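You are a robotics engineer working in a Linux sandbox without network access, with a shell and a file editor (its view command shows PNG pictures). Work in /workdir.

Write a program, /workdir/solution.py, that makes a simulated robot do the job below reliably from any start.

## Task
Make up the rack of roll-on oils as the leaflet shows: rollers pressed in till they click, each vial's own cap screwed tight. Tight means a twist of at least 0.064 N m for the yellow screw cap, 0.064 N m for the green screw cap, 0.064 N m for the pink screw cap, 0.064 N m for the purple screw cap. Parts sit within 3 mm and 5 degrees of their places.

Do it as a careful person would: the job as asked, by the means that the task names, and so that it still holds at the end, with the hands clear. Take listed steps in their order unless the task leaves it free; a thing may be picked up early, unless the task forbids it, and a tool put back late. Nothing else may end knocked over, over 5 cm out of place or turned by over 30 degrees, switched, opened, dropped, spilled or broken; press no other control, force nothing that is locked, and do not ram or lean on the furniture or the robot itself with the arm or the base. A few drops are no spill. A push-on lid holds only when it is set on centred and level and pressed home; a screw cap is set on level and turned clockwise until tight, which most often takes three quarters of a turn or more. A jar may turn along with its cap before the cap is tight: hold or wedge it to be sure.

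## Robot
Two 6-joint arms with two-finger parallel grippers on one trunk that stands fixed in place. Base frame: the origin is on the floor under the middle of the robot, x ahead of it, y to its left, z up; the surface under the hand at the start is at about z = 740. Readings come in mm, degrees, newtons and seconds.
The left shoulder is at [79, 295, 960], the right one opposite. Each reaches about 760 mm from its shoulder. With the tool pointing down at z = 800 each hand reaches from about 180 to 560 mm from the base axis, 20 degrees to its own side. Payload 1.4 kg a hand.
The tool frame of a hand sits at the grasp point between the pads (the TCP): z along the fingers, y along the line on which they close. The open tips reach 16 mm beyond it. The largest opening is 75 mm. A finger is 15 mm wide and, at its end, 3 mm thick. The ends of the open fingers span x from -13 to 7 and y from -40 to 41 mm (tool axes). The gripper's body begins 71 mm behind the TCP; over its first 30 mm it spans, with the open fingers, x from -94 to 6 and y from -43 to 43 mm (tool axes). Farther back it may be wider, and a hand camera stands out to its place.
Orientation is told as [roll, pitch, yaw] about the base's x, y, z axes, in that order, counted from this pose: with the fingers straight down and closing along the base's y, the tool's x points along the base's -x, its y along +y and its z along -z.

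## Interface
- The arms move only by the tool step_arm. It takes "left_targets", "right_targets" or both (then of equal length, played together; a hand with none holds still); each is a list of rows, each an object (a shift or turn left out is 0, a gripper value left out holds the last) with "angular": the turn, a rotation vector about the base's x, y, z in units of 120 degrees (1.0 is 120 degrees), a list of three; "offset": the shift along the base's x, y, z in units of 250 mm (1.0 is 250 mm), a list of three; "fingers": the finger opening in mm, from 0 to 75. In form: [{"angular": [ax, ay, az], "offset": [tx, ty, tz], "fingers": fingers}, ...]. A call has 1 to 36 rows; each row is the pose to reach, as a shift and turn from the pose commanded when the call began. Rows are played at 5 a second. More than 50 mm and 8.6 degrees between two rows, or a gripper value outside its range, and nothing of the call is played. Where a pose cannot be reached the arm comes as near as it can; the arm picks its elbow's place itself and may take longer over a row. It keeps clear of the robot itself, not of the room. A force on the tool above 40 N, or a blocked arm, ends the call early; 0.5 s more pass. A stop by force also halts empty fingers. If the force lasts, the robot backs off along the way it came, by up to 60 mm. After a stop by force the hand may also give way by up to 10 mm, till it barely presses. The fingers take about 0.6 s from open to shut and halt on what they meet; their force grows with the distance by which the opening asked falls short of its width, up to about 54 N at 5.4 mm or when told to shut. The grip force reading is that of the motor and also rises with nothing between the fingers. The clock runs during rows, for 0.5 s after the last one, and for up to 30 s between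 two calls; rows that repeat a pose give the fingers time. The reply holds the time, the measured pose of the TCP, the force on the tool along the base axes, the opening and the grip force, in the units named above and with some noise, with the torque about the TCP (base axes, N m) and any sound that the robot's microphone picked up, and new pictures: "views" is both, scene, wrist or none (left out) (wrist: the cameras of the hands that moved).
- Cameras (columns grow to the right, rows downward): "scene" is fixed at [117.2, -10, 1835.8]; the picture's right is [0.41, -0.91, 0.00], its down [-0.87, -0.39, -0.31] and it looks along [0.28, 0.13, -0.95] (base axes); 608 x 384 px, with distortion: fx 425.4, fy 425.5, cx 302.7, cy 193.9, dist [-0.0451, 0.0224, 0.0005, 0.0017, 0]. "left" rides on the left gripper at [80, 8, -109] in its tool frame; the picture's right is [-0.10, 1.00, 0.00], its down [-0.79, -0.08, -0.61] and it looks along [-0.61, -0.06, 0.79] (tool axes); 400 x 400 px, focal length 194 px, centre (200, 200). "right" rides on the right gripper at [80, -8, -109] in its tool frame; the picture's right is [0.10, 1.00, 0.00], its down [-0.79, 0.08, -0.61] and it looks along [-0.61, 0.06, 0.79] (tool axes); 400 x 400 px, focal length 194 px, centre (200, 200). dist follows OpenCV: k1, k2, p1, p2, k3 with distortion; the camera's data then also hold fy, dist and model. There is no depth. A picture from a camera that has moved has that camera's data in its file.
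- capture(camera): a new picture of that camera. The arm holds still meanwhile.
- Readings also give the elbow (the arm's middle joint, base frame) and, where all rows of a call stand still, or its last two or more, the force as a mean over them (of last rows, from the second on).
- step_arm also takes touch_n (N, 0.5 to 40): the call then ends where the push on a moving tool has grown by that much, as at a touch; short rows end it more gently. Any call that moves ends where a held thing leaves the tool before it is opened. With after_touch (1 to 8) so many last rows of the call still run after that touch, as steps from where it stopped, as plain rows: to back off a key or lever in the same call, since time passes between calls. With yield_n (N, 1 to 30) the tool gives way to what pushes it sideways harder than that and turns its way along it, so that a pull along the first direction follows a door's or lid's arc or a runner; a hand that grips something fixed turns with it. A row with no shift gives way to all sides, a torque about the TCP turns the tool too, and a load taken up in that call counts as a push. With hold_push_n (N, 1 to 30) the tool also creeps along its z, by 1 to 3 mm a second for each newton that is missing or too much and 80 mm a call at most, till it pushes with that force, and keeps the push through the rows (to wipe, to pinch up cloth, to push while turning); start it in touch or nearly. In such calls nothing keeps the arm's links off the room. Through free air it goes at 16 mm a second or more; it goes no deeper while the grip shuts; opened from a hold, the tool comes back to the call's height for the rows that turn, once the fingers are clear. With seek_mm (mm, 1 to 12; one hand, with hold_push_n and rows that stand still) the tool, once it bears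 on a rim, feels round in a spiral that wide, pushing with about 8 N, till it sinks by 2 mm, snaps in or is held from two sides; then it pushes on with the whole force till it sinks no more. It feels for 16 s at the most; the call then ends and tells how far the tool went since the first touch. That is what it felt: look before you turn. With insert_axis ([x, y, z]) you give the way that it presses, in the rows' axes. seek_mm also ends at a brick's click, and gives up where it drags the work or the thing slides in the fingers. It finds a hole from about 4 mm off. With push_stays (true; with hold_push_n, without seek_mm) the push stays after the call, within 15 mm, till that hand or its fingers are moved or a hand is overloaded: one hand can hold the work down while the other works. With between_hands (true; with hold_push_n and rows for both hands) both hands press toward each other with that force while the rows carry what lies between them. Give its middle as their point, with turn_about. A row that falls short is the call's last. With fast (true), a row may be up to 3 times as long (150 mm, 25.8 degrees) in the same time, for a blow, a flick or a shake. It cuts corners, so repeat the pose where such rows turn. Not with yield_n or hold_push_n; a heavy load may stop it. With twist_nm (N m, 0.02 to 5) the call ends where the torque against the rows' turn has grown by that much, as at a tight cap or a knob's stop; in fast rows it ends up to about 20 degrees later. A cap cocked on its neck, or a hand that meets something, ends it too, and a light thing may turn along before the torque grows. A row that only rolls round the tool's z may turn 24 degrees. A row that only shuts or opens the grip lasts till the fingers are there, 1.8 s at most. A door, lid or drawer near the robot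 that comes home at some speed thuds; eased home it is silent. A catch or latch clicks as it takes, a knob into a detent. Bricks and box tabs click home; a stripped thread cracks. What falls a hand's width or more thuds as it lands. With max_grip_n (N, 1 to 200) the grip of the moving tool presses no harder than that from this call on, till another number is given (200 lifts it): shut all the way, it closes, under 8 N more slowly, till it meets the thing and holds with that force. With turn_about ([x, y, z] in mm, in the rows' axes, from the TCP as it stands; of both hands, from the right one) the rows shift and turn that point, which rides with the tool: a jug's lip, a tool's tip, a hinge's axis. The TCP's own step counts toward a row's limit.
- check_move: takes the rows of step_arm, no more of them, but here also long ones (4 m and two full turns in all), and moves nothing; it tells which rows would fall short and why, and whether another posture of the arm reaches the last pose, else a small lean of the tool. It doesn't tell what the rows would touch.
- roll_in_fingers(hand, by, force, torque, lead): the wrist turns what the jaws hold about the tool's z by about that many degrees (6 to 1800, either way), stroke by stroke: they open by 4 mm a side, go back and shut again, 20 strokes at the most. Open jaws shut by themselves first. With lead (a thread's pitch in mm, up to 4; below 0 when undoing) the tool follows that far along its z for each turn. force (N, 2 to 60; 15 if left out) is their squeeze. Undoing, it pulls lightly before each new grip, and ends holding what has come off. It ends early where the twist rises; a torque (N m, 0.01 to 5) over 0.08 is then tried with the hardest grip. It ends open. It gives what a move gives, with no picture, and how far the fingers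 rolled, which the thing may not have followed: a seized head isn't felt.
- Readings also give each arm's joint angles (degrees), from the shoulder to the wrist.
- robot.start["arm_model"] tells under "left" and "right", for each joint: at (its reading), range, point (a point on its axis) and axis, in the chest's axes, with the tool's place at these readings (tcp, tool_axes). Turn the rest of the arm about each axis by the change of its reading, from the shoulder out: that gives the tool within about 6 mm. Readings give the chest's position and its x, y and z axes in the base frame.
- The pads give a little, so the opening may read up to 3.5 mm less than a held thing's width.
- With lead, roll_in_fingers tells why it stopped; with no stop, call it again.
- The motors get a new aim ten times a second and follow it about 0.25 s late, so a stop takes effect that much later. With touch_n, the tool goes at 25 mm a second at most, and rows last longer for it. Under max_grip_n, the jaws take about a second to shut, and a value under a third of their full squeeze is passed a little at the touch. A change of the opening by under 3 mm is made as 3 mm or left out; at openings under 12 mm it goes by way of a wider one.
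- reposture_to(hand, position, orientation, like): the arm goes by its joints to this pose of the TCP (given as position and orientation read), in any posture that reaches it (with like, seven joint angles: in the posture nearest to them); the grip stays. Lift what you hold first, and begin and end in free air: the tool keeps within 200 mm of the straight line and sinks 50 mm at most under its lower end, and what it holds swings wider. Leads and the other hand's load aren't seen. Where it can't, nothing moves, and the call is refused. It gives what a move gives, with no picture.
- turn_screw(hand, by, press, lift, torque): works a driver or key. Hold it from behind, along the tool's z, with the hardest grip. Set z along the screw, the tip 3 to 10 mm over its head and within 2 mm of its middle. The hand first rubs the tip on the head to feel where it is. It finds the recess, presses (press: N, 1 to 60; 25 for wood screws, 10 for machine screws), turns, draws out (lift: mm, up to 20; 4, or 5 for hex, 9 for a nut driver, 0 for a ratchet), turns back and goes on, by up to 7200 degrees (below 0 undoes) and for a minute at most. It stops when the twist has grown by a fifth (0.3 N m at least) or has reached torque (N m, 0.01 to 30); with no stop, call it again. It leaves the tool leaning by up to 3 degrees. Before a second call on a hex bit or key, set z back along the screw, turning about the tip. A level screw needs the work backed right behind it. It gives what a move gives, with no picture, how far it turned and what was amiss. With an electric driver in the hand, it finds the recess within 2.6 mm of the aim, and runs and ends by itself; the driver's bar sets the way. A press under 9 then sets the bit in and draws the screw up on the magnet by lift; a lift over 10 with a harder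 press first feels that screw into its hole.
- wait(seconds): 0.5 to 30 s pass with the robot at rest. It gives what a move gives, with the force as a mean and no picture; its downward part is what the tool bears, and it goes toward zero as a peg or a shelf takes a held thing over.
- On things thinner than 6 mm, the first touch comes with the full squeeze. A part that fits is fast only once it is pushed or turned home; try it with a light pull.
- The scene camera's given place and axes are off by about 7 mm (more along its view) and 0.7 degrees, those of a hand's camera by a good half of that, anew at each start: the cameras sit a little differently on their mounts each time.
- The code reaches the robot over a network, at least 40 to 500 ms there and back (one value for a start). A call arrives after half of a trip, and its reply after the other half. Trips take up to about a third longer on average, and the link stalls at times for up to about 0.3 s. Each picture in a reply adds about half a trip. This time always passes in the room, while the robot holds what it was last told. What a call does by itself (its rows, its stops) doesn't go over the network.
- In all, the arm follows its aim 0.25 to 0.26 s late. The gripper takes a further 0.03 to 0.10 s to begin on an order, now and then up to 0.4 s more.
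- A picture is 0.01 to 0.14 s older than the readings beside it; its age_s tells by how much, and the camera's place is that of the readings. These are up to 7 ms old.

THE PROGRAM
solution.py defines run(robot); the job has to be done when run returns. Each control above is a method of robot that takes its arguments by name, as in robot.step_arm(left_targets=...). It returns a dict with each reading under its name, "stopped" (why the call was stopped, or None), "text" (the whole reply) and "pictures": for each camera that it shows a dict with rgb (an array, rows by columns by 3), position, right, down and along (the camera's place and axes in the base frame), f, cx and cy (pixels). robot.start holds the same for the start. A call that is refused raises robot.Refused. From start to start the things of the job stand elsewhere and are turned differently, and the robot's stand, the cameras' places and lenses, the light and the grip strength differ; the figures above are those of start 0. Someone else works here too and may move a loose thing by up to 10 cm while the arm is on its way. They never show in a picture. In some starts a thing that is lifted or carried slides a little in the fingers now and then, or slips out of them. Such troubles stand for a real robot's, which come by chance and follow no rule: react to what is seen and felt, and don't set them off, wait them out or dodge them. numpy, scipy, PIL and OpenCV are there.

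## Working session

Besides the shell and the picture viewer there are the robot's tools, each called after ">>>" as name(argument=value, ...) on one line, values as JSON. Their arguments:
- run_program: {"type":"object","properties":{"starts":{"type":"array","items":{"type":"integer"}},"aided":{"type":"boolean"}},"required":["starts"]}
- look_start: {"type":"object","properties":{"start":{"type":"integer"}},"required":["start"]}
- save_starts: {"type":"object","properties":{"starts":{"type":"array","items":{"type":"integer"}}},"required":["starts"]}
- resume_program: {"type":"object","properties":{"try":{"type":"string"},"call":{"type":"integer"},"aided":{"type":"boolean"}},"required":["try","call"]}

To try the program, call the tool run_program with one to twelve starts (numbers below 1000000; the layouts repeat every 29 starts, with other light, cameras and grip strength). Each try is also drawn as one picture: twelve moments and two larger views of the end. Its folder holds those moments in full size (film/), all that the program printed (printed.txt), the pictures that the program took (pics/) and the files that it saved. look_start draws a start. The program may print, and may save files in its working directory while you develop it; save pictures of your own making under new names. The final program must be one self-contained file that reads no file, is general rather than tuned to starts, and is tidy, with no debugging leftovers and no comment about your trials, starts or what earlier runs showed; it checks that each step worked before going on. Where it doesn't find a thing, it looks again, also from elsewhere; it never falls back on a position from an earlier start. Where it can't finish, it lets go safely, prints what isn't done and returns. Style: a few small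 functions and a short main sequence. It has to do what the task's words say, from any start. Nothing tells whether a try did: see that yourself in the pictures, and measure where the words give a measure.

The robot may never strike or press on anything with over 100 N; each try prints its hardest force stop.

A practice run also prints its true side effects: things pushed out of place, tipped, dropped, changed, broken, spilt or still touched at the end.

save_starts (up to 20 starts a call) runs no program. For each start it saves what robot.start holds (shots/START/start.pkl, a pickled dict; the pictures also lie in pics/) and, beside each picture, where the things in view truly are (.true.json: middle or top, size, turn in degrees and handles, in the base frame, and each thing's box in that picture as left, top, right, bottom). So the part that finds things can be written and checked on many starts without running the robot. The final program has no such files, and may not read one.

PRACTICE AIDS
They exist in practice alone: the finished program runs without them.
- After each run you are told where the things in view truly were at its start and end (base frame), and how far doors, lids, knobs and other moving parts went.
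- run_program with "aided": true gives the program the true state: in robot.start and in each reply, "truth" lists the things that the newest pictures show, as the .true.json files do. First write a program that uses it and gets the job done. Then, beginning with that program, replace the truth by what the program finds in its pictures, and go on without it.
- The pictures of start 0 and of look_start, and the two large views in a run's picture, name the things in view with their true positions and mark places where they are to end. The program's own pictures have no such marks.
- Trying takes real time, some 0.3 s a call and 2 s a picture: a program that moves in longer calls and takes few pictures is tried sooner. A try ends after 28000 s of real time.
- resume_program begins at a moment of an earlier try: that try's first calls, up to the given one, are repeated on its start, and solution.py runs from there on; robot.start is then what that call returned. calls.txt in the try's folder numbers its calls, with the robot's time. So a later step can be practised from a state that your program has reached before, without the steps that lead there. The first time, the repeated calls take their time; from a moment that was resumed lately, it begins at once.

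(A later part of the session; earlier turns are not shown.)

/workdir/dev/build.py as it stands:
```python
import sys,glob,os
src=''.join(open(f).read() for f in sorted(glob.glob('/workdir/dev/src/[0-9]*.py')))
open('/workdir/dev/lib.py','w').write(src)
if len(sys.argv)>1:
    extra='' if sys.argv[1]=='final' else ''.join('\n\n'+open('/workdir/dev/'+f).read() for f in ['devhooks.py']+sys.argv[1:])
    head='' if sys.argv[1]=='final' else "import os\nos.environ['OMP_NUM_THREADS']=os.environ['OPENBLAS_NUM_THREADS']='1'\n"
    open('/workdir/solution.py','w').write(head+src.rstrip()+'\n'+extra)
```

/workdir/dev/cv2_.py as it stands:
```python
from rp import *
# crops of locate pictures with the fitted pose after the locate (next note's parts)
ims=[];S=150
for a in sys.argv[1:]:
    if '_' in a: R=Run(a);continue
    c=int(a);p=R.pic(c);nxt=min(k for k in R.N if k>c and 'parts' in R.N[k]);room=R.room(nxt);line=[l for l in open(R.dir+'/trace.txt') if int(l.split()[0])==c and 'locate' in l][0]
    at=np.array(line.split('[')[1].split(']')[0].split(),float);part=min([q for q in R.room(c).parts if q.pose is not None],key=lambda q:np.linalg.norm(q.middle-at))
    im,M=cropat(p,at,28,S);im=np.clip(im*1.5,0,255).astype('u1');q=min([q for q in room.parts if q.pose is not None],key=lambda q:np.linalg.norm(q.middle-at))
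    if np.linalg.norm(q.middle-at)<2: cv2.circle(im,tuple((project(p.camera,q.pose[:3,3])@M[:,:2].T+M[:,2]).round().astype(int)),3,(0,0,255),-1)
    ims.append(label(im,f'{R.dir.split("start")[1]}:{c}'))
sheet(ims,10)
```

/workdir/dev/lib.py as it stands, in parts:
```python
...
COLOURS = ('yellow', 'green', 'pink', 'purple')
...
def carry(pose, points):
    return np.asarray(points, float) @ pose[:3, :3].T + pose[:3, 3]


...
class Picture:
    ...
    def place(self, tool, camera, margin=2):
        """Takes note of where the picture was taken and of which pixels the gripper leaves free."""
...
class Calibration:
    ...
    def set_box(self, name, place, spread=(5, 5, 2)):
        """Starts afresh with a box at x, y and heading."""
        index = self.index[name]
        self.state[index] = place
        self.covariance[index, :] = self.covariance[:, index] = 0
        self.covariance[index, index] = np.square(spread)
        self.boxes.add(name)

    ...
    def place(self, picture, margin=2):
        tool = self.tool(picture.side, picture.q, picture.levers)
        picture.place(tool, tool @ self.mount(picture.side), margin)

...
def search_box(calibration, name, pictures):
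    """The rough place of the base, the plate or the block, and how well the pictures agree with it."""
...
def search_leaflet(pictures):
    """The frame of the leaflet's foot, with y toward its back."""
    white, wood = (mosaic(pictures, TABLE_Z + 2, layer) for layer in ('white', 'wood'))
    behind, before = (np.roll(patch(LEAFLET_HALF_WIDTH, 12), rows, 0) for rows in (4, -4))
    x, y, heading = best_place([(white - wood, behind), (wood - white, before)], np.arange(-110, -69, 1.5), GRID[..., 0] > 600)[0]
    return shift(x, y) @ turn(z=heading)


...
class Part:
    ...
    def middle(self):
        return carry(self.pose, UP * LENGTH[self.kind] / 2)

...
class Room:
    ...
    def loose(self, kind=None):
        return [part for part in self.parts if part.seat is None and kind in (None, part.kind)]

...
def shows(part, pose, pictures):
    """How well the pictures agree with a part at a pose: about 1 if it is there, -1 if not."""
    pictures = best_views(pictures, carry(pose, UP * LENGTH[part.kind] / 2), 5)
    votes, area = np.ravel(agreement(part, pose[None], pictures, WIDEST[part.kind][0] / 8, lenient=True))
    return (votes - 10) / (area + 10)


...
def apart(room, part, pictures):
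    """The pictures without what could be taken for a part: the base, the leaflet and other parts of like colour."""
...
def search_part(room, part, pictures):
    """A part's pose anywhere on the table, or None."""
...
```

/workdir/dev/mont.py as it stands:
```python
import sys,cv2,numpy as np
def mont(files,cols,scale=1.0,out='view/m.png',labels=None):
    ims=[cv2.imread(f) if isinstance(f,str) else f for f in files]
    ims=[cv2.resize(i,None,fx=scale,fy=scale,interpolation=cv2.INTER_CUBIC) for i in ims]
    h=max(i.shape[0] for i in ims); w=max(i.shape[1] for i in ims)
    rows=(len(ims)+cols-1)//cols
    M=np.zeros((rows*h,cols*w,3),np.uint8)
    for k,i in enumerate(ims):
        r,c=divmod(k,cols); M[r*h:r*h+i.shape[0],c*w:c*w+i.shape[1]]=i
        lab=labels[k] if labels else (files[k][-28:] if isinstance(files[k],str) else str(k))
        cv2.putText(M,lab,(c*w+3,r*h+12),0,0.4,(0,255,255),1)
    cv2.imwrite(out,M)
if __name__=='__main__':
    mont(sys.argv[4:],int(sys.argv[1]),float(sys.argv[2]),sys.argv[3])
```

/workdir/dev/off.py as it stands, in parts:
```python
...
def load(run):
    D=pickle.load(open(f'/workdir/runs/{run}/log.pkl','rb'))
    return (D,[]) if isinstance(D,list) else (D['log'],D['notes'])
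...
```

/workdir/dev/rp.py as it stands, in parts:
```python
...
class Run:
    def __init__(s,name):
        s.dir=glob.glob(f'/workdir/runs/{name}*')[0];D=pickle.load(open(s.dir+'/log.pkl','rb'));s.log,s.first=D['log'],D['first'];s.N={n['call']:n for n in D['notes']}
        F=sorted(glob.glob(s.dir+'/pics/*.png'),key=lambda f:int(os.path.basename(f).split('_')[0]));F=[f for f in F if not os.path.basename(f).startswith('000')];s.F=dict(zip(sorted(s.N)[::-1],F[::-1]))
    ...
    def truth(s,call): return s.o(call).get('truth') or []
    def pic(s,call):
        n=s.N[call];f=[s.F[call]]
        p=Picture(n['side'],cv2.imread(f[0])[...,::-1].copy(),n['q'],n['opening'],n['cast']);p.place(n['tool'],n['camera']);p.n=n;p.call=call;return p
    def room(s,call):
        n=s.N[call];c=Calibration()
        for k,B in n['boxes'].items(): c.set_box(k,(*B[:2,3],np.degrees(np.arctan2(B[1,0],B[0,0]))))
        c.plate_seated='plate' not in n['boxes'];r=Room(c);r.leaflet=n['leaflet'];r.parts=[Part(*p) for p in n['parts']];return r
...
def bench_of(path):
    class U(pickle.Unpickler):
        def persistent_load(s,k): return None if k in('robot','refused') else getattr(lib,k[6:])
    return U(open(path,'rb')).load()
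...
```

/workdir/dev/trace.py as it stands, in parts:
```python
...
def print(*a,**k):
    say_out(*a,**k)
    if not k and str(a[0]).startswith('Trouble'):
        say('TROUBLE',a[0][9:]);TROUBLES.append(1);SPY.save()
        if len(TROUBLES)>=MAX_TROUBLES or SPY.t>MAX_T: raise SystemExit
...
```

```bash
cd /workdir/dev; grep -n "locate\|plan\|TROUBLE\|STEP" ../runs/024_start1/trace.txt | grep -n "cap\|TROUBLE" | head -90
```

```text
40:161: 235   458 STEP screw_cap yellow
41:162: 235   458 plan yellow cap right lean 120 cost 1  -> [330. -10. 753.] T90
42:163: 237   464   locate yellow cap [ 657. -264.  753.] T90 | true T89 err [-0.  -0.7  0. ] q 1.48
43:164: 239   466   locate yellow cap [ 657. -264.  753.] T90 | true T89 err [ 0.2 -0.5  0. ] q 1.42
44:169: 248   490 plan yellow cap left lean -40 cost 1  -> [320. 240. 740.] T0
45:170: 251   502   locate yellow cap [320.   2. 753.] T90 | true T90 err [-2.  -0.7  0. ] q 1.44
46:171: 251   502 plan yellow cap right lean -90 cost 0  -> [ 430. -190.  762.] T90
47:172: 254   515   locate yellow cap [321.   2. 753.] T90 | true T90 err [-1.6 -1.3  0. ] q 0.90
48:173: 256   517   locate yellow cap [321.   1. 753.] T90 | true T90 err [-1.4 -2.3  0. ] q 1.18
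49:178: 265   541 plan yellow cap left lean -35 cost 1  -> [320. 240. 740.] T0
50:179: 268   553   locate yellow cap [ 419. -180.  762.] T90 | true T90 err [-1.7 -0.8  0. ] q 1.51
51:180: 268   553 plan yellow cap right lean 90 cost 0  -> [330. -10. 753.] T90
52:181: 271   566   locate yellow cap [ 419. -181.  762.] T90 | true T90 err [-1.7 -1.   0. ] q 1.30
53:182: 273   568   locate yellow cap [ 419. -181.  762.] T90 | true T90 err [-1.1 -1.8  0. ] q 1.42
54:187: 282   592 plan yellow cap left lean -40 cost 1  -> [320. 240. 740.] T0
55:188: 285   603   locate yellow cap [321.  -2. 753.] T90 | true T89 err [-0.8 -1.2  0. ] q 1.43
56:189: 285   603 plan yellow cap right lean -90 cost 0  -> [ 430. -190.  762.] T90
57:190: 288   617   locate yellow cap [321.  -2. 753.] T90 | true T89 err [-1.  -1.2  0. ] q 0.88
58:191: 290   619   locate yellow cap [321.  -3. 753.] T90 | true T89 err [-1.4 -1.8  0. ] q 1.21
59:192: 290   619 plan yellow cap left lean -40 cost 1  -> [320. 240. 740.] T0
60:193: 293   631   locate yellow cap [321.  -2. 753.] T90 | true T89 err [-1.6 -0.8  0. ] q 1.41
61:194: 295   634   locate yellow cap [321.  -1. 753.] T90 | true T89 err [-1.6  0.2  0. ] q 1.01
62:195: 295   634 plan yellow cap right lean -90 cost 0  -> [ 430. -190.  762.] T90
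63:196: 298   649   locate yellow cap [321.  -2. 753.] T90 | true T89 err [-1.2 -1.   0. ] q 1.00
64:197: 298   649 plan yellow cap left lean -40 cost 1  -> [320. 240. 740.] T0
65:198: 301   662   locate yellow cap [321.  -2. 753.] T90 | true T89 err [-1.2 -1.2  0. ] q 1.43
66:199: 301   662 TROUBLE it stays unclear how the yellow cap lies.
67:202: 337   717 plan yellow cap left lean -40 cost 1  -> [320. 240. 740.] T0
68:203: 340   736   locate yellow cap [320.  -1. 753.] T90 | true T89 err [-1.7  0.   0. ] q 1.43
69:204: 340   736 plan yellow cap right lean -90 cost 0  -> [ 430. -190.  762.] T90
70:205: 343   750   locate yellow cap [321.  -2. 753.] T90 | true T89 err [-1.3 -0.6  0. ] q 0.96
71:206: 345   752   locate yellow cap [321.  -3. 753.] T90 | true T89 err [-1.3 -2.2  0. ] q 1.12
72:207: 345   752 plan yellow cap left lean -40 cost 1  -> [320. 240. 740.] T0
73:208: 348   765   locate yellow cap [320.  -2. 753.] T90 | true T89 err [-1.9 -0.8  0. ] q 1.38
74:209: 350   767   locate yellow cap [321.  -1. 753.] T90 | true T89 err [-1.5  0.   0. ] q 0.99
75:210: 350   767 plan yellow cap right lean -90 cost 0  -> [ 430. -190.  762.] T90
76:211: 353   783   locate yellow cap [320.  -2. 753.] T90 | true T89 err [-1.7 -0.4  0. ] q 0.95
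77:212: 355   786   locate yellow cap [321.  -3. 753.] T90 | true T89 err [-1.5 -2.   0. ] q 1.18
78:213: 355   786 plan yellow cap left lean -40 cost 1  -> [320. 240. 740.] T0
79:214: 358   798   locate yellow cap [321.  -2. 753.] T90 | true T89 err [-0.9 -1.2  0. ] q 1.41
80:215: 358   798 TROUBLE it stays unclear how the yellow cap lies.
81:218: 386   847 plan yellow cap left lean -45 cost 1  -> [320. 240. 740.] T0
82:219: 389   864   locate yellow cap [321.  -3. 753.] T90 | true T89 err [-1.3 -1.4  0. ] q 1.39
83:220: 389   864 plan yellow cap left lean 90 cost 0  -> [330.  10. 753.] T90
84:221: 391   870   locate yellow cap [321.  -3. 753.] T90 | true T89 err [-1.5 -1.4  0. ] q 1.16
85:222: 393   872   locate yellow cap [321.  -2. 753.] T90 | true T89 err [-1.3 -1.2  0. ] q 1.24
86:227: 402   893 plan yellow cap left lean 50 cost 1  -> [320.   0. 740.] T0
87:228: 404   896   locate yellow cap [322.   1. 753.] T90 | true T90 err [-2.7  0.9  0. ] q 1.12
88:229: 406   898   locate yellow cap [323.   0. 753.] T90 | true T90 err [-2.5  0.5  0. ] q 1.04
89:234: 415   921 plan yellow cap left lean 10 cost 0  -> goal
90:235: 417   923   locate yellow cap [320.  -1. 754.] T180 q 1.28
91:236: 417   923 plan yellow cap right lean 140 cost 1  -> [310. -10. 753.] T90
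92:237: 420   937   locate yellow cap [319.  -1. 754.] T180 q 0.81
93:238: 422   939   locate yellow cap [319.  -1. 754.] T180 q 0.72
94:243: 431   962 plan yellow cap left lean -90 cost 0  -> [330. -10. 753.] T90
95:244: 434   976   locate yellow cap [319.   1. 753.] T90 | true T90 err [-2.  -0.8  0. ] q 1.18
96:245: 434   976 plan yellow cap left lean 50 cost 1  -> [320.   0. 740.] T0
97:246: 436   979   locate yellow cap [319.   1. 753.] T90 | true T90 err [-2.6 -0.4  0. ] q 0.99
98:247: 438   981   locate yellow cap [318.   1. 753.] T90 | true T90 err [-3.4 -0.4  0. ] q 1.11
99:252: 447  1005 plan yellow cap left lean 10 cost 0  -> goal
100:253: 449  1007   locate yellow cap [320.  -0. 754.] T180 | true T180 err [-1.8 -0.9 -0.5] q 1.24
101:254: 449  1007 plan yellow cap right lean 140 cost 1  -> [310. -10. 753.] T90
102:255: 452  1021   locate yellow cap [320.  -0. 754.] T180 | true T180 err [-2.  -0.9 -0.5] q 0.86
103:256: 454  1023   locate yellow cap [320.  -1. 754.] T180 | true T180 err [-2.2 -1.3 -0.5] q 0.48
104:261: 463  1046 plan yellow cap left lean -90 cost 0  -> [330. -10. 753.] T90
105:262: 466  1060   locate yellow cap [319.   2. 753.] T90 | true T89 err [-2.4 -1.5  0. ] q 1.20
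106:263: 466  1060 plan yellow cap left lean 50 cost 1  -> [320.   0. 740.] T0
107:264: 468  1064   locate yellow cap [318.   3. 753.] T90 | true T89 err [-2.8 -0.9  0. ] q 0.99
108:265: 470  1066   locate yellow cap [317.   3. 753.] T90 | true T89 err [-3.8 -0.5  0. ] q 1.03
109:270: 479  1090 plan yellow cap left lean 10 cost 0  -> goal
110:271: 481  1092   locate yellow cap [320.   0. 754.] T180 q 1.27
111:272: 481  1092 plan yellow cap right lean 140 cost 1  -> [310. -10. 753.] T90
112:273: 484  1106   locate yellow cap [320.   0. 754.] T180 q 0.62
113:274: 486  1108   locate yellow cap [320.  -0. 754.] T180 q 0.61
114:279: 495  1131 TROUBLE the yellow cap does not stand up.
115:282: 524  1182 plan yellow cap right lean 80 cost 1  -> [330. -10. 753.] T90
116:283: 526  1193   locate yellow cap [316.   3. 753.] T90 | true T89 err [-3.3 -0.8  0. ] q 1.13
117:284: 528  1194   locate yellow cap [316.   3. 753.] T90 | true T89 err [-3.3 -1.   0. ] q 1.20
118:289: 537  1216 plan yellow cap left lean -45 cost 1  -> [320. 240. 740.] T0
119:290: 540  1227   locate yellow cap [323.   3. 753.] T90 | true T89 err [-1.2 -0.8  0. ] q 1.39
120:291: 540  1227 plan yellow cap right lean -90 cost 0  -> [ 430. -190.  762.] T90
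121:292: 543  1241   locate yellow cap [323.   3. 753.] T90 | true T89 err [-1.2 -1.   0. ] q 0.98
122:293: 545  1243   locate yellow cap [323.   2. 753.] T90 | true T89 err [-1.4 -1.6  0. ] q 1.18
123:294: 545  1243 plan yellow cap left lean -45 cost 1  -> [320. 240. 740.] T0
124:295: 548  1257   locate yellow cap [323.   3. 753.] T90 | true T89 err [-1.2 -0.8  0. ] q 1.39
125:296: 548  1257 plan yellow cap right lean -90 cost 0  -> [ 430. -190.  762.] T90
126:297: 551  1271   locate yellow cap [323.   3. 753.] T90 | true T89 err [-1.2 -0.8  0. ] q 0.97
127:298: 553  1274   locate yellow cap [323.   2. 753.] T90 | true T89 err [-1.4 -1.6  0. ] q 1.18
128:299: 553  1274 plan yellow cap left lean -45 cost 1  -> [320. 240. 740.] T0
129:300: 556  1288   locate yellow cap [323.   2. 753.] T90 | true T89 err [-1.2 -1.4  0. ] q 1.41
```

```bash
cd /workdir/dev; sed -i 's/nxt=min(k for k in R.N if k>c and .parts. in R.N\[k\])/nxt=min([k for k in R.N if k>c and "parts" in R.N[k]] or [c])/' cv2_.py; python3 cv2_.py 024_start1 237 239 251 254 256 268 271 273 285 288 290 293 295 389 391 393 404 406 417 420 422 434 436 438 449 452 454 466 468 470 526 528 540 543 545 584 586 592 594 668 2>&1 | tail -3
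```

```text
    n=s.N[call];f=[s.F[call]]
      ~~~^^^^^^
KeyError: 586
```

```bash
cd /workdir/dev; C=$(grep "locate yellow cap" ../runs/024_start1/trace.txt | awk '{print $1}' | head -50 | tr '\n' ' '); python3 cv2_.py 024_start1 $C 2>&1 | tail -3
```

```text
(no output)
```

View /workdir/view/a.png

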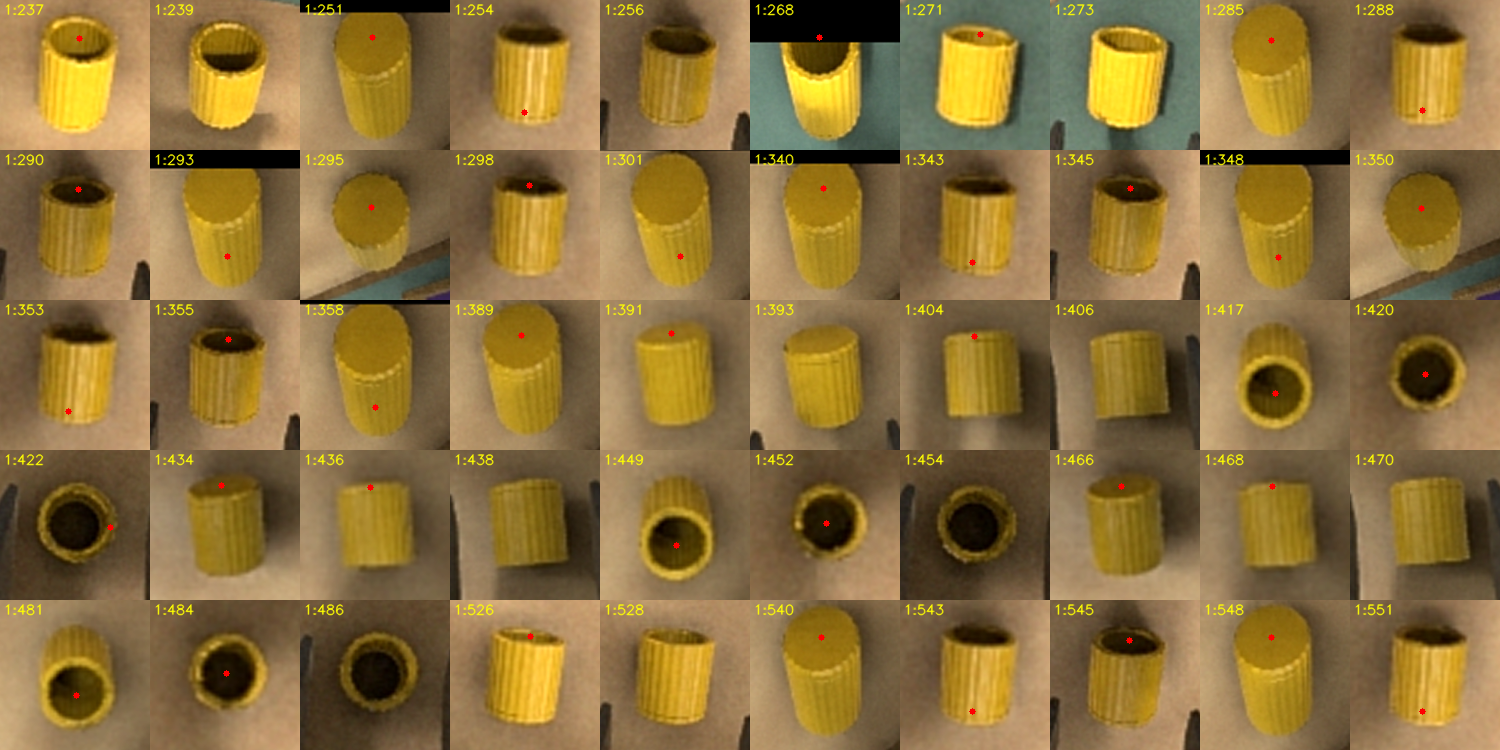

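```bash
cd /workdir/dev; for s in 0 1 2 3 4 5 7 22 24 27; do echo "== $s"; grep "locate roller" ../runs/024_start$s/trace.txt | awk '{printf "%s:%s/%s ", $1, $0~/T[0-9]+ \|/ ? substr($0,index($0,"] T")+2,4):"?", substr($0,index($0,"true T")+5,4)}'; echo; done
```

```text
== 0
203:T0 |/T0 e 205:T0 |/T0 e 217:T0 |/T0 e 219:T0 |/T0 e 240:T0 |/T0 e 242:T0 |/T0 e 254:T0 |/T0 e 256:T0 |/T0 e 276:T0 |/T0 e 278:T0 |/T0 e 289:T0 |/T0 e 291:T0 |/T0 e 318:T90 /T90  320:T90 /T90  322:T90 /T90  334:T135/T90  337:T135/T90  376:T135/T90  378:T90 /T90  380:T90 /T90  382:T90 /T90  412:T90 /T90  414:T90 /T90  416:T90 /T90  427:T0 |/T0 e 429:T0 |/T0 e 
== 1
134:T0 |/T0 e 136:T0 |/T0 e 156:T0 |/T0 e 158:T0 |/T0 e 179:T0 |/T0 e 181:T0 |/T0 e 201:T0 |/T0 e 203:T0 |/T0 e 215:T0 |/T0 e 217:T0 |/T0 e 
== 2
133:T0 |/T0 e 135:T0 |/T0 e 156:T0 |/T0 e 158:T0 |/T0 e 170:T0 |/T0 e 172:T0 |/T0 e 194:T90 /T90  196:T90 /T90  207:T0 |/T90  210:T90 /T90  213:T90 /T90  215:T90 /T90  228:T0 |/T0 e 230:T0 |/T0 e 257:T0 |/T0 e 259:T0 |/T0 e 272:T0 |/T0 e 274:T0 |/T0 e 
== 3
160:T0 |/T0 e 162:T0 |/T0 e 183:T0 |/T0 e 185:T0 |/T0 e 206:T0 |/T0 e 208:T0 |/T0 e 220:T0 |/T0 e 222:T0 |/T0 e 248:T135/T90  321:T135/T90  354:T135/T90  356:T90 /T90  358:T90 /T90  360:T90 /T90  362:T90 /T90  364:T90 /T90  397:T90 /T90  399:T90 /T90  410:T0 |/T0 e 412:T0 |/T0 e 
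== 4
146:T0 |/T0 e 148:T0 |/T0 e 169:T135/T135 171:T135/T135 182:T90 /T90  184:T90 /T90  196:T0 |/T0 e 198:T0 |/T0 e 219:T0 |/T0 e 221:T0 |/T0 e 233:T0 |/T0 e 235:T0 |/T0 e 256:T135/T90  258:T90 /T90  260:T90 /T90  262:T90 /T90  274:T90 /T90  276:T90 /T90  287:T1 |/T179 325:T90 /T0 e 327:T90 /T0 e 329:T90 /T0 e 391:T90 /T0 e 393:T135/T0 e 395:T90 /T0 e 397:T90 /T0 e 399:T90 /T0 e 401:T90 /T0 e 440:T90 /T179 442:T90 /T179 444:T135/T179 446:T135/T179 448:T135/T179 459:T0 |/T135 461:T0 |/T135 463:T135/T135 465:T135/T135 467:T135/T135 478:T0 |/T180 480:T90 /T180 482:T135/T180 484:T90 /T180 486:T90 /T180 488:T90 /T180 520:T90 /T180 522:T90 /T180 524:T90 /T180 526:T90 /T180 528:T90 /T180 530:T135/T180 
== 5
278:T0 |/T0 e 280:T0 |/T0 e 301:T0 |/T0 e 303:T0 |/T0 e 324:T0 |/T0 e 326:T0 |/T0 e 346:T0 |/T0 e 348:T0 |/T0 e 
== 7
146:T0 |/T0 e 148:T0 |/T0 e 168:T0 |/T0 e 170:T0 |/T0 e 181:T0 |/T0 e 183:T0 |/T0 e 204:T0 |/T0 e 206:T0 |/T0 e 218:T0 |/T0 e 220:T0 |/T0 e 246:T90 /T90  285:T90 /T90  318:T90 /T90  320:T90 /T90  353:T90 /T90  355:T90 /T90  388:T90 /T90  
== 22
134:T0 |/T0 e 136:T0 |/T0 e 148:T0 |/T0 e 150:T0 |/T0 e 172:T0 |/T0 e 174:T0 |/T0 e 186:T0 |/T0 e 188:T0 |/T0 e 208:T0 |/T0 e 210:T0 |/T0 e 230:T0 |/T0 e 232:T0 |/T0 e 243:T0 |/T0 e 245:T0 |/T0 e 
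== 24
253:T0 |/T0 e 255:T0 |/T0 e 267:T0 |/T0 e 269:T0 |/T0 e 290:T90 /T90  292:T90 /T90  304:T0 |/T0 e 306:T0 |/T0 e 327:T0 |/T0 e 329:T0 |/T0 e 365:T0 |/T0 e 367:T0 |/T0 e 378:T0 |/T0 e 380:T0 |/T0 e 
== 27
134:T90 /T90  136:T90 /T90  138:T90 /T90  140:T0 |/T90  143:T90 /T90  146:T0 |/T90  185:T135/T90  187:T135/T90  189:T135/T90  201:T135/T90  203:T90 /T90  205:T90 /T90  207:T90 /T90  218:T0 |/T0 e 220:T0 |/T0 e 241:T90 /T90  243:T90 /T90  255:T0 |/T90  257:T90 /T90  259:T90 /T90  261:T90 /T90  272:T0 |/T0 e 274:T0 |/T0 e 294:T0 |/T0 e 296:T0 |/T0 e 307:T0 |/T0 e 309:T0 |/T0 e 330:T0 |/T0 e 369:T0 |/T0 e 402:T0 |/T0 e 435:T0 |/T0 e 
```

```bash
cd /workdir/dev; sed -i 's/cropat(p,at,28,S)/cropat(p,at,20 if part.kind=="roller" else 28,S)/' cv2_.py; python3 cv2_.py 024_start0 203 205 318 320 322 334 337 378 382 412 024_start2 194 196 207 210 213 215 024_start3 248 321 354 356 360 364 397 399 024_start4 169 171 182 184 256 258 262 274 276 287 024_start7 246 318 320 353 024_start24 290 292 024_start27 134 136 140 143 146 185 189 201 255 257 2>&1 | tail -3
```

```text
    n=s.N[call];f=[s.F[call]]
      ~~~^^^^^^
KeyError: 194
```

View /workdir/view/a.png

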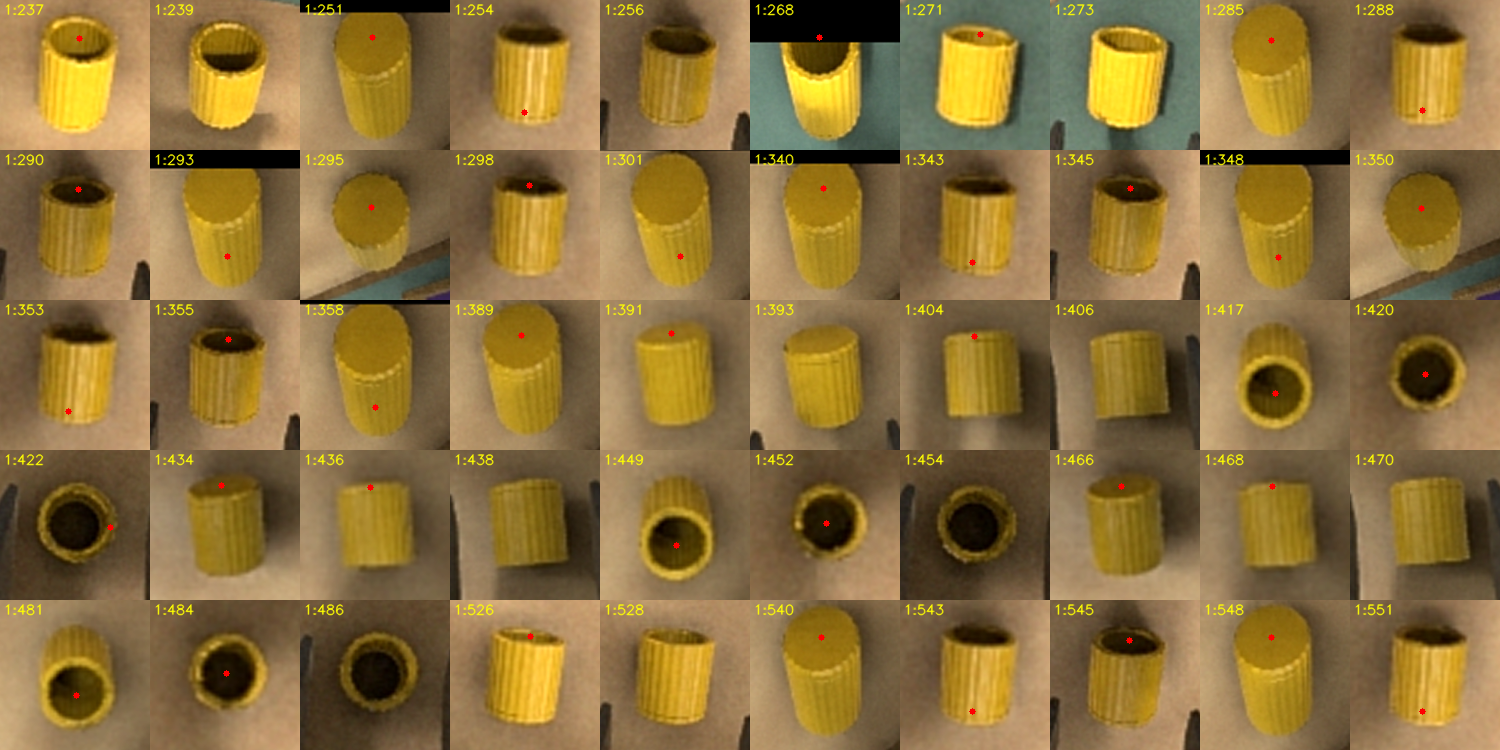

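```bash
cd /workdir/dev; sed -i "s#glob.glob(f'/workdir/runs/{name}\*')\[0\]#f'/workdir/runs/{name}'#" rp.py; python3 cv2_.py 024_start0 203 205 318 320 322 334 337 378 382 412 024_start2 194 196 207 210 213 215 024_start3 248 321 354 356 360 364 397 399 024_start4 169 171 182 184 256 258 262 274 276 287 024_start7 246 318 320 353 024_start24 290 292 024_start27 134 136 140 143 146 185 189 201 255 257 2>&1 | tail -3; ls -l ../view/a.png
```

```text
-rw-r--r-- 1 agent agent 1406425 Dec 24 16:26 ../view/a.png
```

View /workdir/view/a.png

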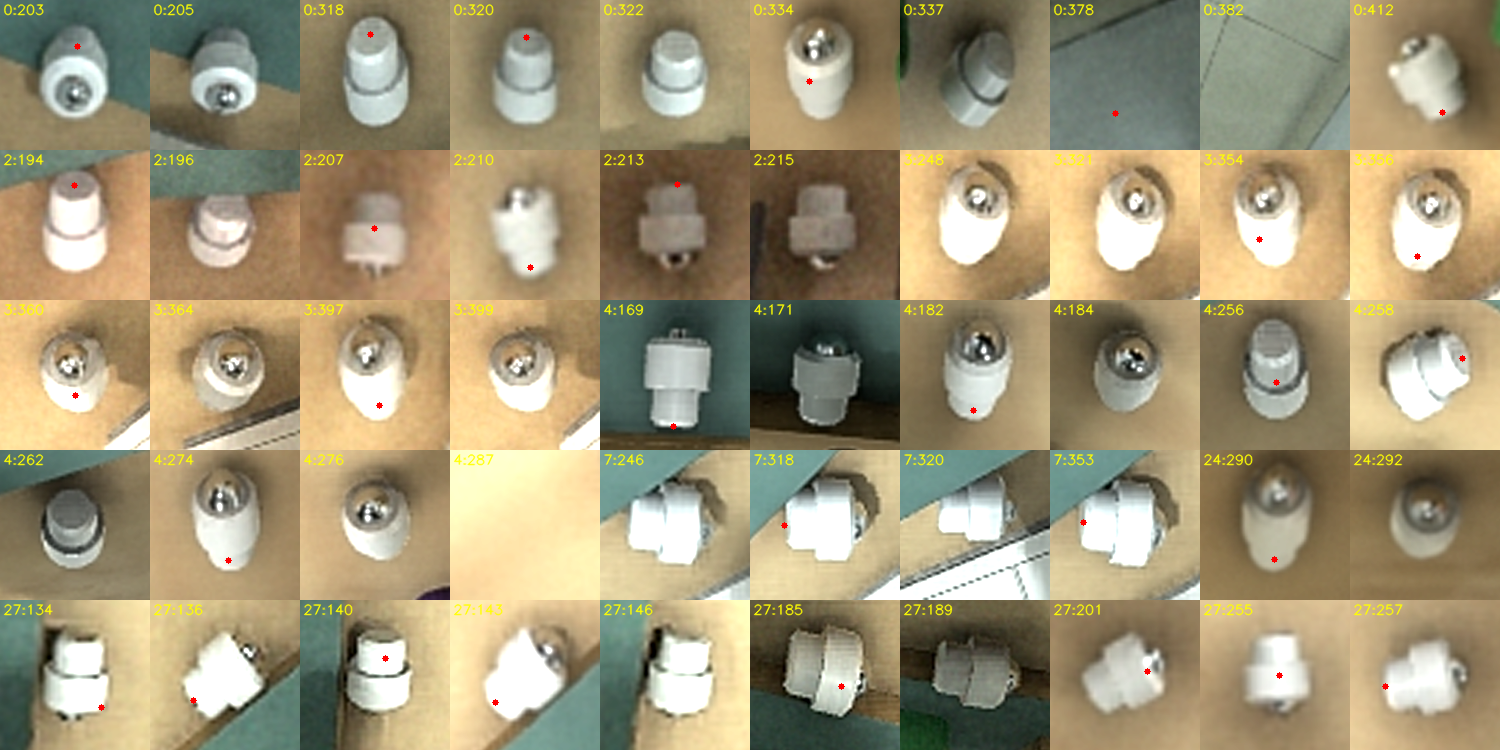

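```bash
cd /workdir/dev; cat off.py t42.py; grep -c SURVEY ../runs/024_*/trace.txt; ls ../runs/024_start3 | head -30
```

```text
import os;os.environ['OMP_NUM_THREADS']=os.environ['OPENBLAS_NUM_THREADS']='1'
from lib import *
import pickle,time,lib,sys
from mont import mont
np.set_printoptions(precision=2,suppress=True,linewidth=170)
def readq(o,side):
    h=HAND[side];r,p,y=o[h+'_orientation'];return backward(side,shift(*o[h+'_position'])@turn(z=y)@turn(y=p)@turn(x=r)@FINGERS_DOWN)
def load(run):
    D=pickle.load(open(f'/workdir/runs/{run}/log.pkl','rb'))
    return (D,[]) if isinstance(D,list) else (D['log'],D['notes'])
def pictures(L):
    pics=[];cast={1:None,-1:None};last=None
    for i,e in enumerate(L):
        if 'left_position' in e['o']: last=e['o']
        for side,h in HAND.items():
            if h in e['o'].get('pictures',{}):
                pics.append(Picture(side,e['o']['pictures'][h]['rgb'],readq(last,side),last[h+'_grip_width'],cast[side]));cast[side]=pics[-1].cast;pics[-1].call=i
    return pics
def truth(L):
    d={}
    for e in L:
        for t in e['o'].get('truth',[]):d.setdefault((t['name'],tuple(np.round(np.array(t['centre'])/8))),t)
    return list(d.values())
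def big(p,s): return cv2.resize(p.rgb[...,::-1].astype(np.uint8),None,fx=s,fy=s,interpolation=cv2.INTER_CUBIC)
def dots(im,uv,s,col=(255,0,255),r=12):
    for u in uv.reshape(-1,2):
        if np.abs(u).max()<1000:cv2.circle(im,tuple(np.round(((u+.5)*s-.5)*16).astype(int)),r,col,-1,cv2.LINE_AA,4)
def survey(n):
    D=pickle.load(open('/workdir/dev/survey.pkl','rb'))[n];L,N=load(f'012_start{n}');P=pictures(L)[2:]
    c=Calibration();c.state,c.covariance,c.last_q=D['state'];c.boxes=set(BOXES)
    for p,(t,cam) in zip(P,D['cams']):p.place(t,cam)
    room=Room(c);room.leaflet=D['leaf'];room.parts=[]
    T=[dict(t,kind=k,colour=t['name'].split()[0] if k!='roller' else 'white',mid=carry(D['W'],t['centre']),yaw=t['yaw']+np.degrees(np.arctan2(D['W'][1,0],D['W'][0,0]))) for t in D['T'] for k,key in (('vial','vial'),('cap','cap'),('roller','roller insert')) if key in t['name']]
    return c,room,P,T
STARTS=(58,61,62,64,65,66,69,74,75,78,82,85)
def cropat(p,pt,mm=45,size=130):
    uv=project(p.camera,pt);d=(pt-p.camera[:3,3])@p.camera[:3,2];s=size/(2*mm*FOCAL/d)
    M=np.array([[s,0,size/2-s*uv[0]],[0,s,size/2-s*uv[1]]]);return cv2.warpAffine(p.rgb[...,::-1].astype(np.uint8),M,(size,size),flags=cv2.INTER_CUBIC),M
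def nearest(P,pt,n):
    ok=[p for p in P if sample(p.free,project(p.camera,pt[None]))[0]>.99 and (np.abs(project(p.camera,pt)-200)<188).all()]
    return sorted(ok,key=lambda p:np.linalg.norm(p.camera[:3,3]-pt))[:n]
def outline(im,M,p,kind,pose,col=(255,0,255)):
    for look,r0,z0,r1,z1 in SURFACES[kind]:
        for r,z in ((r0,z0),(r1,z1)):
            if r>0:
                uv=project(p.camera,carry(pose,ring(24)*r+UP*z))@M[:,:2].T+M[:,2];cv2.polylines(im,[np.round(uv*16).astype('i4')],True,col,1,cv2.LINE_AA,4)
    return im
def layerim(p,L,M,size): return cv2.cvtColor(cv2.warpAffine((L*255).clip(0,255).astype('u1'),M,(size,size),flags=cv2.INTER_CUBIC),cv2.COLOR_GRAY2BGR)
from off import *
def fake(P):
    b=Bench.__new__(Bench);b.calibration=c=Calibration();b.room=Room(c);b.failures=0;b.load=None
    for k in (6,13): c.learn(P[k],['tool'],(14,8,4,2))
    b.find_boxes(P);return b
if __name__=='__main__':
  out={}
  for n in STARTS:
    L,N=load(f'012_start{n}');P=pictures(L)[2:];T=truth(L);t0=time.time()
    b=fake(P);c=b.calibration
    for p in P:c.place(p)
    tb=[t for t in T if 'board' in t['name']][0];B=c.box('board');W=B@inverse(shift(*tb['centre'][:2])@turn(z=tb['yaw']))
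    s=f'{n} L{n%29}'
    for name in ('base','plate','block'):
        t=[t for t in T if name in t['name']];E=inverse(W)@c.box(name)
        s+=f' | {name} '+(str(np.r_[E[:2,3]-t[0]['centre'][:2],(np.degrees(np.arctan2(E[1,0],E[0,0]))-t[0]['yaw']+90*(name!="base")+180*(name=="base"))%(180 if name!='base' else 360)-(90 if name!='base' else 180)].round(1)) if t else 'none')
    print(s,'stand',[c.state[c.index[k,'stand']][0].round() for k in HAND],'z4',[c.state[c.index[k,'zero']][3].round(1) for k in HAND],'W',(W[:2,3]+W[:2,:2]@[450,0]-[450,0]).round(),round(time.time()-t0),flush=True)
    out[n]=dict(state=(c.state,c.covariance,c.last_q),W=W,T=T,leaf=b.room.leaflet,cams=[(p.tool,p.camera) for p in P])
  pickle.dump(out,open('survey.pkl','wb'))
../runs/024_start0/trace.txt:5
../runs/024_start1/trace.txt:5
../runs/024_start2/trace.txt:1
../runs/024_start22/trace.txt:1
../runs/024_start24/trace.txt:3
../runs/024_start27/trace.txt:5
../runs/024_start3/trace.txt:5
../runs/024_start4/trace.txt:5
../runs/024_start5/trace.txt:4
../runs/024_start7/trace.txt:5
calls.txt
cp_106_rack_vialpink.pkl
cp_125_rack_vialpurple.pkl
cp_157_fit_rolleryellow.pkl
cp_180_fit_rollergreen.pkl
cp_203_fit_rollerpink.pkl
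cp_246_fit_rollerpurple.pkl
cp_2_seat_plate.pkl
cp_430_screw_capyellow.pkl
cp_523_screw_capgreen.pkl
cp_55_rack_vialyellow.pkl
cp_582_screw_cappink.pkl
cp_641_screw_cappurple.pkl
cp_87_rack_vialgreen.pkl
film
film.png
log.pkl
pics
printed.txt
solution.py
trace.txt
```

```bash
cd /workdir/dev; cat > sv.py <<'E'
from rp import *
# offline replay of the logged surveys: survey_at(run, call) gives a bench as it was, the tour's pictures and the truth
def surveys(run):
    return [int(l.split()[0]) for l in open(f'/workdir/runs/{run}/trace.txt') if 'SURVEY' in l]
def survey_at(run,call):
    R=Run(run);cps=sorted((int(os.path.basename(f).split('_')[1]),f) for f in glob.glob(R.dir+'/cp_*.pkl'))
    calls=[]
    for k in sorted(R.N,reverse=True):
        if k<=call:
            if 'boxes' in R.N[k]: break
            if R.N[k]['opening']>70: calls.append(k)
    calls=calls[::-1];first=not any('boxes' in R.N[k] for k in R.N if k<call)
    b=bench_of([f for c,f in cps if c>=call][0] if first else [f for c,f in cps if c<calls[0]][-1])
    if first:
        n=R.N[min(k for k in R.N if 'boxes' in R.N[k])];b.calibration.plate_seated=False
        for k,B in n['boxes'].items(): b.calibration.set_box(k,(*B[:2,3],np.degrees(np.arctan2(B[1,0],B[0,0]))))
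    else:
        n=R.N[max(k for k in R.N if k<call and 'boxes' in R.N[k])]
        for q,(kind,colour,pose,seat) in zip(b.room.parts,n['parts']): q.pose,q.seat,q.colour=pose,seat,colour
    P=[R.pic(k) for k in calls[:14]];T={}
    for p in P:
        b.calibration.place(p)
        for t in R.truth(p.call): T[t['name']+str(t['centre'])]=dict(t,mid=carry(b.W,t['centre']))
    return b,P,list(T.values())
KEY={'roller':'roller insert','vial':'vial','cap':'cap'}
def tilt_of(pose): return round(np.degrees(np.arccos(np.clip(pose[2,2],-1,1))))
def near(T,kind,at): return min([t for t in T if KEY[kind] in t['name']],key=lambda t:np.linalg.norm(t['mid']-at))
ALL=[(r,c) for r in sorted(os.path.basename(d) for d in glob.glob('/workdir/runs/024_*')) for c in surveys(r)]
E
cat > t46.py <<'E'
from sv import *
ims=[]
for r,c in ALL:
    b,P,T=survey_at(r,c);cal=b.calibration
    if not cal.plate_seated: continue
    t=[t for t in T if 'bamboo' in t['name']][0];pl,s=search_box(cal,'base',P);old=cal.state[cal.index['base']]
    print(r,c,len(P),np.round(pl),round(s,2),'err',(pl[:2]-t['mid'][:2]).round(),'old',(old[:2]-t['mid'][:2]).round(),flush=True)
E
python3 build.py; time python3 t46.py
```

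```text
024_start0 110 14 [447. 178. 270.] 1.21 err [-1. -1.] old [-0. -1.]
024_start0 374 14 [447. 178. 270.] 0.93 err [-1. -1.] old [ 0. -1.]
024_start0 409 9 [447. 178. 270.] 1.05 err [-1. -1.] old [ 0. -1.]
024_start0 493 14 [447. 178. 270.] 0.94 err [-1. -1.] old [ 0. -2.]
024_start1 337 14 [447.  31. 270.] 1.01 err [-0. -2.] old [-1. -1.]
024_start1 386 10 [444.  31. 270.] 1.1 err [-3. -2.] old [-1. -1.]
024_start1 524 10 [444.  31. 270.] 1.1 err [-3. -2.] old [-1. -1.]
024_start1 582 9 [444.  31. 270.] 0.98 err [-3. -2.] old [-1. -1.]Traceback (most recent call last):
  File "/workdir/dev/t46.py", line 4, in <module>
    b,P,T=survey_at(r,c);cal=b.calibration
          ~~~~~~~~~^^^^^
  File "/workdir/dev/sv.py", line 23, in survey_at
    for t in R.truth(p.call): T[t['name']+str(t['centre'])]=dict(t,mid=carry(b.W,t['centre']))
                                                                             ^^^
AttributeError: 'Bench' object has no attribute 'W'

real	0m9.343s
user	0m9.084s
sys	0m0.200s
```

```bash
cd /workdir/dev; sed -i "s/    P=\[R.pic(k) for k in calls\[:14\]\];T={}/    P=[R.pic(k) for k in calls[:14]];T={};b.W=next(n['W'] for n in R.N.values() if n.get('W') is not None)/" sv.py; time python3 t46.py 2>&1 | tail -25
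```

```text
024_start0 493 14 [447. 178. 270.] 0.94 err [-1. -1.] old [ 0. -2.]
024_start1 337 14 [447.  31. 270.] 1.01 err [-0. -2.] old [-1. -1.]
024_start1 386 10 [444.  31. 270.] 1.1 err [-3. -2.] old [-1. -1.]
024_start1 524 10 [444.  31. 270.] 1.1 err [-3. -2.] old [-1. -1.]
024_start1 582 9 [444.  31. 270.] 0.98 err [-3. -2.] old [-1. -1.]
024_start24 171 14 [495.  28. 269.] 1.24 err [-1. -2.] old [-0. -0.]
024_start27 183 14 [498.  31. 269.] 1.1 err [-1.  0.] old [-2. -1.]
024_start27 367 14 [498.  31. 269.] 1.08 err [-1.  0.] old [-1. -0.]
024_start27 400 11 [495.  31. 269.] 1.08 err [-4.  0.] old [-1. -0.]
024_start27 433 11 [495.  31. 269.] 1.08 err [-4.  0.] old [-1. -0.]
024_start3 284 14 [645. 223.  88.] 0.84 err [200.  52.] old [-1. -0.]
024_start3 318 11 [444. 169. 100.] 0.96 err [-1. -2.] old [-1. -0.]
024_start3 351 11 [444. 169. 100.] 0.96 err [-1. -2.] old [-1. -0.]
024_start3 394 11 [444. 169. 100.] 1.04 err [-1. -2.] old [-1. -0.]
024_start4 323 14 [453. 199. 103.] 0.91 err [-3. -0.] old [-1.  0.]
024_start4 389 14 [453. 199. 103.] 1.03 err [-3. -0.] old [-1.  0.]
024_start4 437 12 [453. 199. 103.] 1.04 err [-3. -0.] old [-1.  0.]
024_start4 518 11 [453. 199. 103.] 1.08 err [-3. -0.] old [-1.  0.]
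024_start5 156 14 [444. -20. 270.] 1.11 err [-2.  1.] old [-1.  1.]
024_start5 193 11 [444. -23. 270.] 1.17 err [-2. -2.] old [-1.  1.]
024_start5 276 14 [444. -20. 271.] 1.06 err [-2.  1.] old [-2. -0.]
024_start7 282 14 [498.  82. 269.] 1.1 err [-4. -3.] old [-1. -0.]
024_start7 315 11 [498.  82. 269.] 1.06 err [-4. -3.] old [-1. -0.]
024_start7 350 11 [498.  82. 269.] 1.06 err [-4. -3.] old [-1. -0.]
024_start7 385 11 [498.  85. 269.] 1.18 err [-4. -0.] old [-1. -0.]
real	0m29.113s
user	0m28.751s
sys	0m0.292s
```

```bash
cd /workdir/dev; cat > t47.py <<'E'
from off import *
import json,glob,collections
D=collections.defaultdict(list)
for n in range(29):
    T={}
    for f in glob.glob(f'/workdir/shots/{n}/**/*.true.json',recursive=True):
        J=json.load(open(f));J=J if isinstance(J,list) else J.get('things') or list(J.values())[0]
        for t in J: T[t['name']+str(t['centre'])]=t
    B=[t for t in T.values() if 'board' in t['name']][0]
    for t in T.values():
        k=t['name'].split(' ',1)[-1] if t['name'].split()[0] in COLOURS else t['name']
        D[k].append((*(np.array(t['centre'][:2])-B['centre'][:2]),t.get('tilt',0),*t['centre']))
for k,v in D.items(): v=np.array(v);print(k,len(v),v.min(0).round(),v.max(0).round(),collections.Counter((v[:,2]/15).round()*15).most_common())
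E
python3 t47.py
```

```text
Traceback (most recent call last):
  File "/workdir/dev/t47.py", line 9, in <module>
    B=[t for t in T.values() if 'board' in t['name']][0]
      ~~~~~~~~~~~~~~~~~~~~~~~~~~~~~~~~~~~~~~~~~~~~~~~^^^
IndexError: list index out of range
```

```bash
cd /workdir/dev; find ../shots/3 -type f | head; cat summ.py | head -20
```

```text
../shots/3/start.pkl
../shots/3/pics/000_scene.png
../shots/3/pics/000_left.json
../shots/3/pics/000_left.png
../shots/3/pics/000_scene.json
../shots/3/pics/000_scene.true.json
../shots/3/pics/000_right.true.json
../shots/3/pics/000_right.png
../shots/3/pics/000_left.true.json
../shots/3/pics/000_right.json
import json,pickle,numpy as np
for s in range(0,32):
    th={}
    for c in ['scene','left','right']:
        for t in json.load(open(f'shots/{s}/pics/000_{c}.true.json'))['things']:
            th[(t['name'],tuple(t['centre']))]=t
    st=pickle.load(open(f'shots/{s}/start.pkl','rb'))
    p=st['pictures']['scene']
    print('==',s,'cam',p['position'],p['f'],p['rgb'].shape,'L',st['left_position'],'R',st['right_position'],st['chest position'])
    print('   '+'; '.join(f"{t['name'].replace(' oil','').replace(' screw','').replace(' insert','')} {[int(x) for x in t['centre']]} y{t['yaw']:.0f}"+(f" T{t['tilt']}" if t['tilt']>3 else '') for t in sorted(th.values(),key=lambda t:t['name'].split()[-1])))
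```

```bash
cd /workdir/dev; sed -i "s/    B=\[t for t in T.values() if 'board' in t\['name'\]\]\[0\]/    B=([t for t in T.values() if 'board' in t['name']] or [None])[0]\n    if B is None: print('no board',n);continue/; s/J=J if isinstance(J,list) else.*/J=J['things']/" t47.py; python3 t47.py
```

```text
no board 24
no board 26
no board 27
bamboo base 26 [-110.  -18.    0.  395.  -20.  763.] [-53. 106.   0. 499. 197. 763.] [(np.float64(0.0), 26)]
hole plate 26 [ 40.   7.   0. 545. -10. 756.] [104. 109.   0. 609. 289. 756.] [(np.float64(0.0), 26)]
oil vial 104 [-180.  -12.    0.  325.  -32.  754.] [172. 382.  91. 678. 548. 786.] [(np.float64(0.0), 86), (np.float64(90.0), 18)]
roller insert 104 [-181. -385.    0.  324. -313.  748.] [169. 147. 135. 697. 208. 765.] [(np.float64(0.0), 88), (np.float64(90.0), 14), (np.float64(135.0), 2)]
screw cap 104 [-254. -386.    0.  251. -389.  753.] [154. 134.  90. 668. 164. 763.] [(np.float64(0.0), 78), (np.float64(90.0), 26)]
oil board 26 [  0.   0.   0. 504. -20. 744.] [  0.   0.   0. 559. 180. 744.] [(np.float64(0.0), 26)]
roller block 15 [  47. -229.    0.  560. -248.  755.] [  55. -228.    0.  610.  -48.  755.] [(np.float64(0.0), 15)]
```

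```bash
cd /workdir/dev; cat > t48.py <<'E'
from sv import *
kinds=sys.argv[1].split(',');sel=[a.split(':') for a in sys.argv[2:]]
n=bad=0
for r,c in ([(f'024_start{s}',int(c)) for s,c in sel] or ALL):
    b,P,T=survey_at(r,c);room=b.room
    if room.calibration.plate_seated:
        for q in room.parts:
            if q.seat is not None and np.linalg.norm(near(T,q.kind,q.middle)['mid']-q.middle)>12: q.seat=None
    else: room.leaflet=search_leaflet(P)
    L=[q for q in room.loose() if q.kind in kinds]
    for q in L: q.pose=None
    for q in L:
        q.pose=search_part(room,q,P);n+=1
        if q.pose is None: bad+=1;print(r,c,'missing',q.name,[(t['mid'].round(),t['tilt']) for t in T if KEY[q.kind] in t['name'] and t['mid'][2]<800 and (q.kind!='cap' or q.colour in t['name']) and not any(o.pose is not None and np.linalg.norm(o.middle-t['mid'])<8 for o in L)],flush=True);continue
        t=near(T,q.kind,q.middle)
        if np.linalg.norm(t['mid']-q.middle)>4 or abs(t['tilt']-tilt_of(q.pose))>10: bad+=1;print(r,c,'odd',q.name,q.middle.round(),tilt_of(q.pose),'true',t['tilt'],(q.middle-t['mid']).round(),round(shows(q,q.pose,apart(room,q,P)),2),flush=True)
print(n,bad)
E
time python3 t48.py cap,roller
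```

```text
024_start0 374 odd roller [ 594. -549.  748.] 90 true 90 [ 268. -631.    0.] 0.96
024_start24 78 odd yellow cap [ 568. -181.  754.] 0 true 0 [ 8. 10. -8.] 0.67
024_start24 78 odd green cap [ 671. -230.  753.] 90 true 0 [ 11.  13. -10.] 0.67
024_start24 78 odd pink cap [ 575. -249.  754.] 0 true 0 [11.  5. -8.] 0.98
024_start24 78 odd roller [ 536. -270.  751.] 0 true 0 [11.  4. -9.] 0.59
024_start24 78 odd roller [ 562. -346.  749.] 135 true 90 [ 8. -2.  1.] 0.31
024_start24 78 missing roller [(array([ 647., -146.,  760.]), 0), (array([ 645., -188.,  760.]), 0), (array([ 524., -274.,  760.]), 0), (array([ 555., -344.,  748.]), 90)]
024_start24 78 missing roller [(array([ 647., -146.,  760.]), 0), (array([ 645., -188.,  760.]), 0), (array([ 524., -274.,  760.]), 0), (array([ 555., -344.,  748.]), 90)]
024_start27 183 odd roller [ 424. -121.  749.] 135 true 90 [-1. -0.  1.] 0.63
024_start3 37 odd roller [670.  -9. 749.] 135 true 90 [ 1. -1.  1.] 0.82
024_start3 318 odd roller [669.  -9. 749.] 135 true 90 [-1. -1.  1.] 0.75
024_start3 318 odd roller [ 248. -542.  749.] 135 true 0 [-211. -631.  -83.] 0.36
024_start3 318 odd roller [ 335. -543.  748.] 90 true 90 [-334. -534.    0.] 0.35
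024_start3 318 odd roller [ 235. -586.  748.] 90 true 0 [-224. -675.  -84.] 0.35
024_start4 323 odd roller [ 563. -545.  748.] 90 true 0 [  90. -662.  -84.] 0.98
024_start4 389 odd roller [701.  61. 749.] 135 true 0 [228. -56. -83.] 0.92
024_start4 437 missing roller [(array([328., 194., 751.]), 179)]
024_start4 518 odd roller [ 662. -553.  748.] 90 true 0 [ 189. -670.  -84.] 1.06
024_start7 315 odd roller [686. 131. 757.] 90 true 90 [-8.  3.  9.] 0.6
244 19
real	4m16.329s
user	4m15.882s
sys	0m0.336s
```

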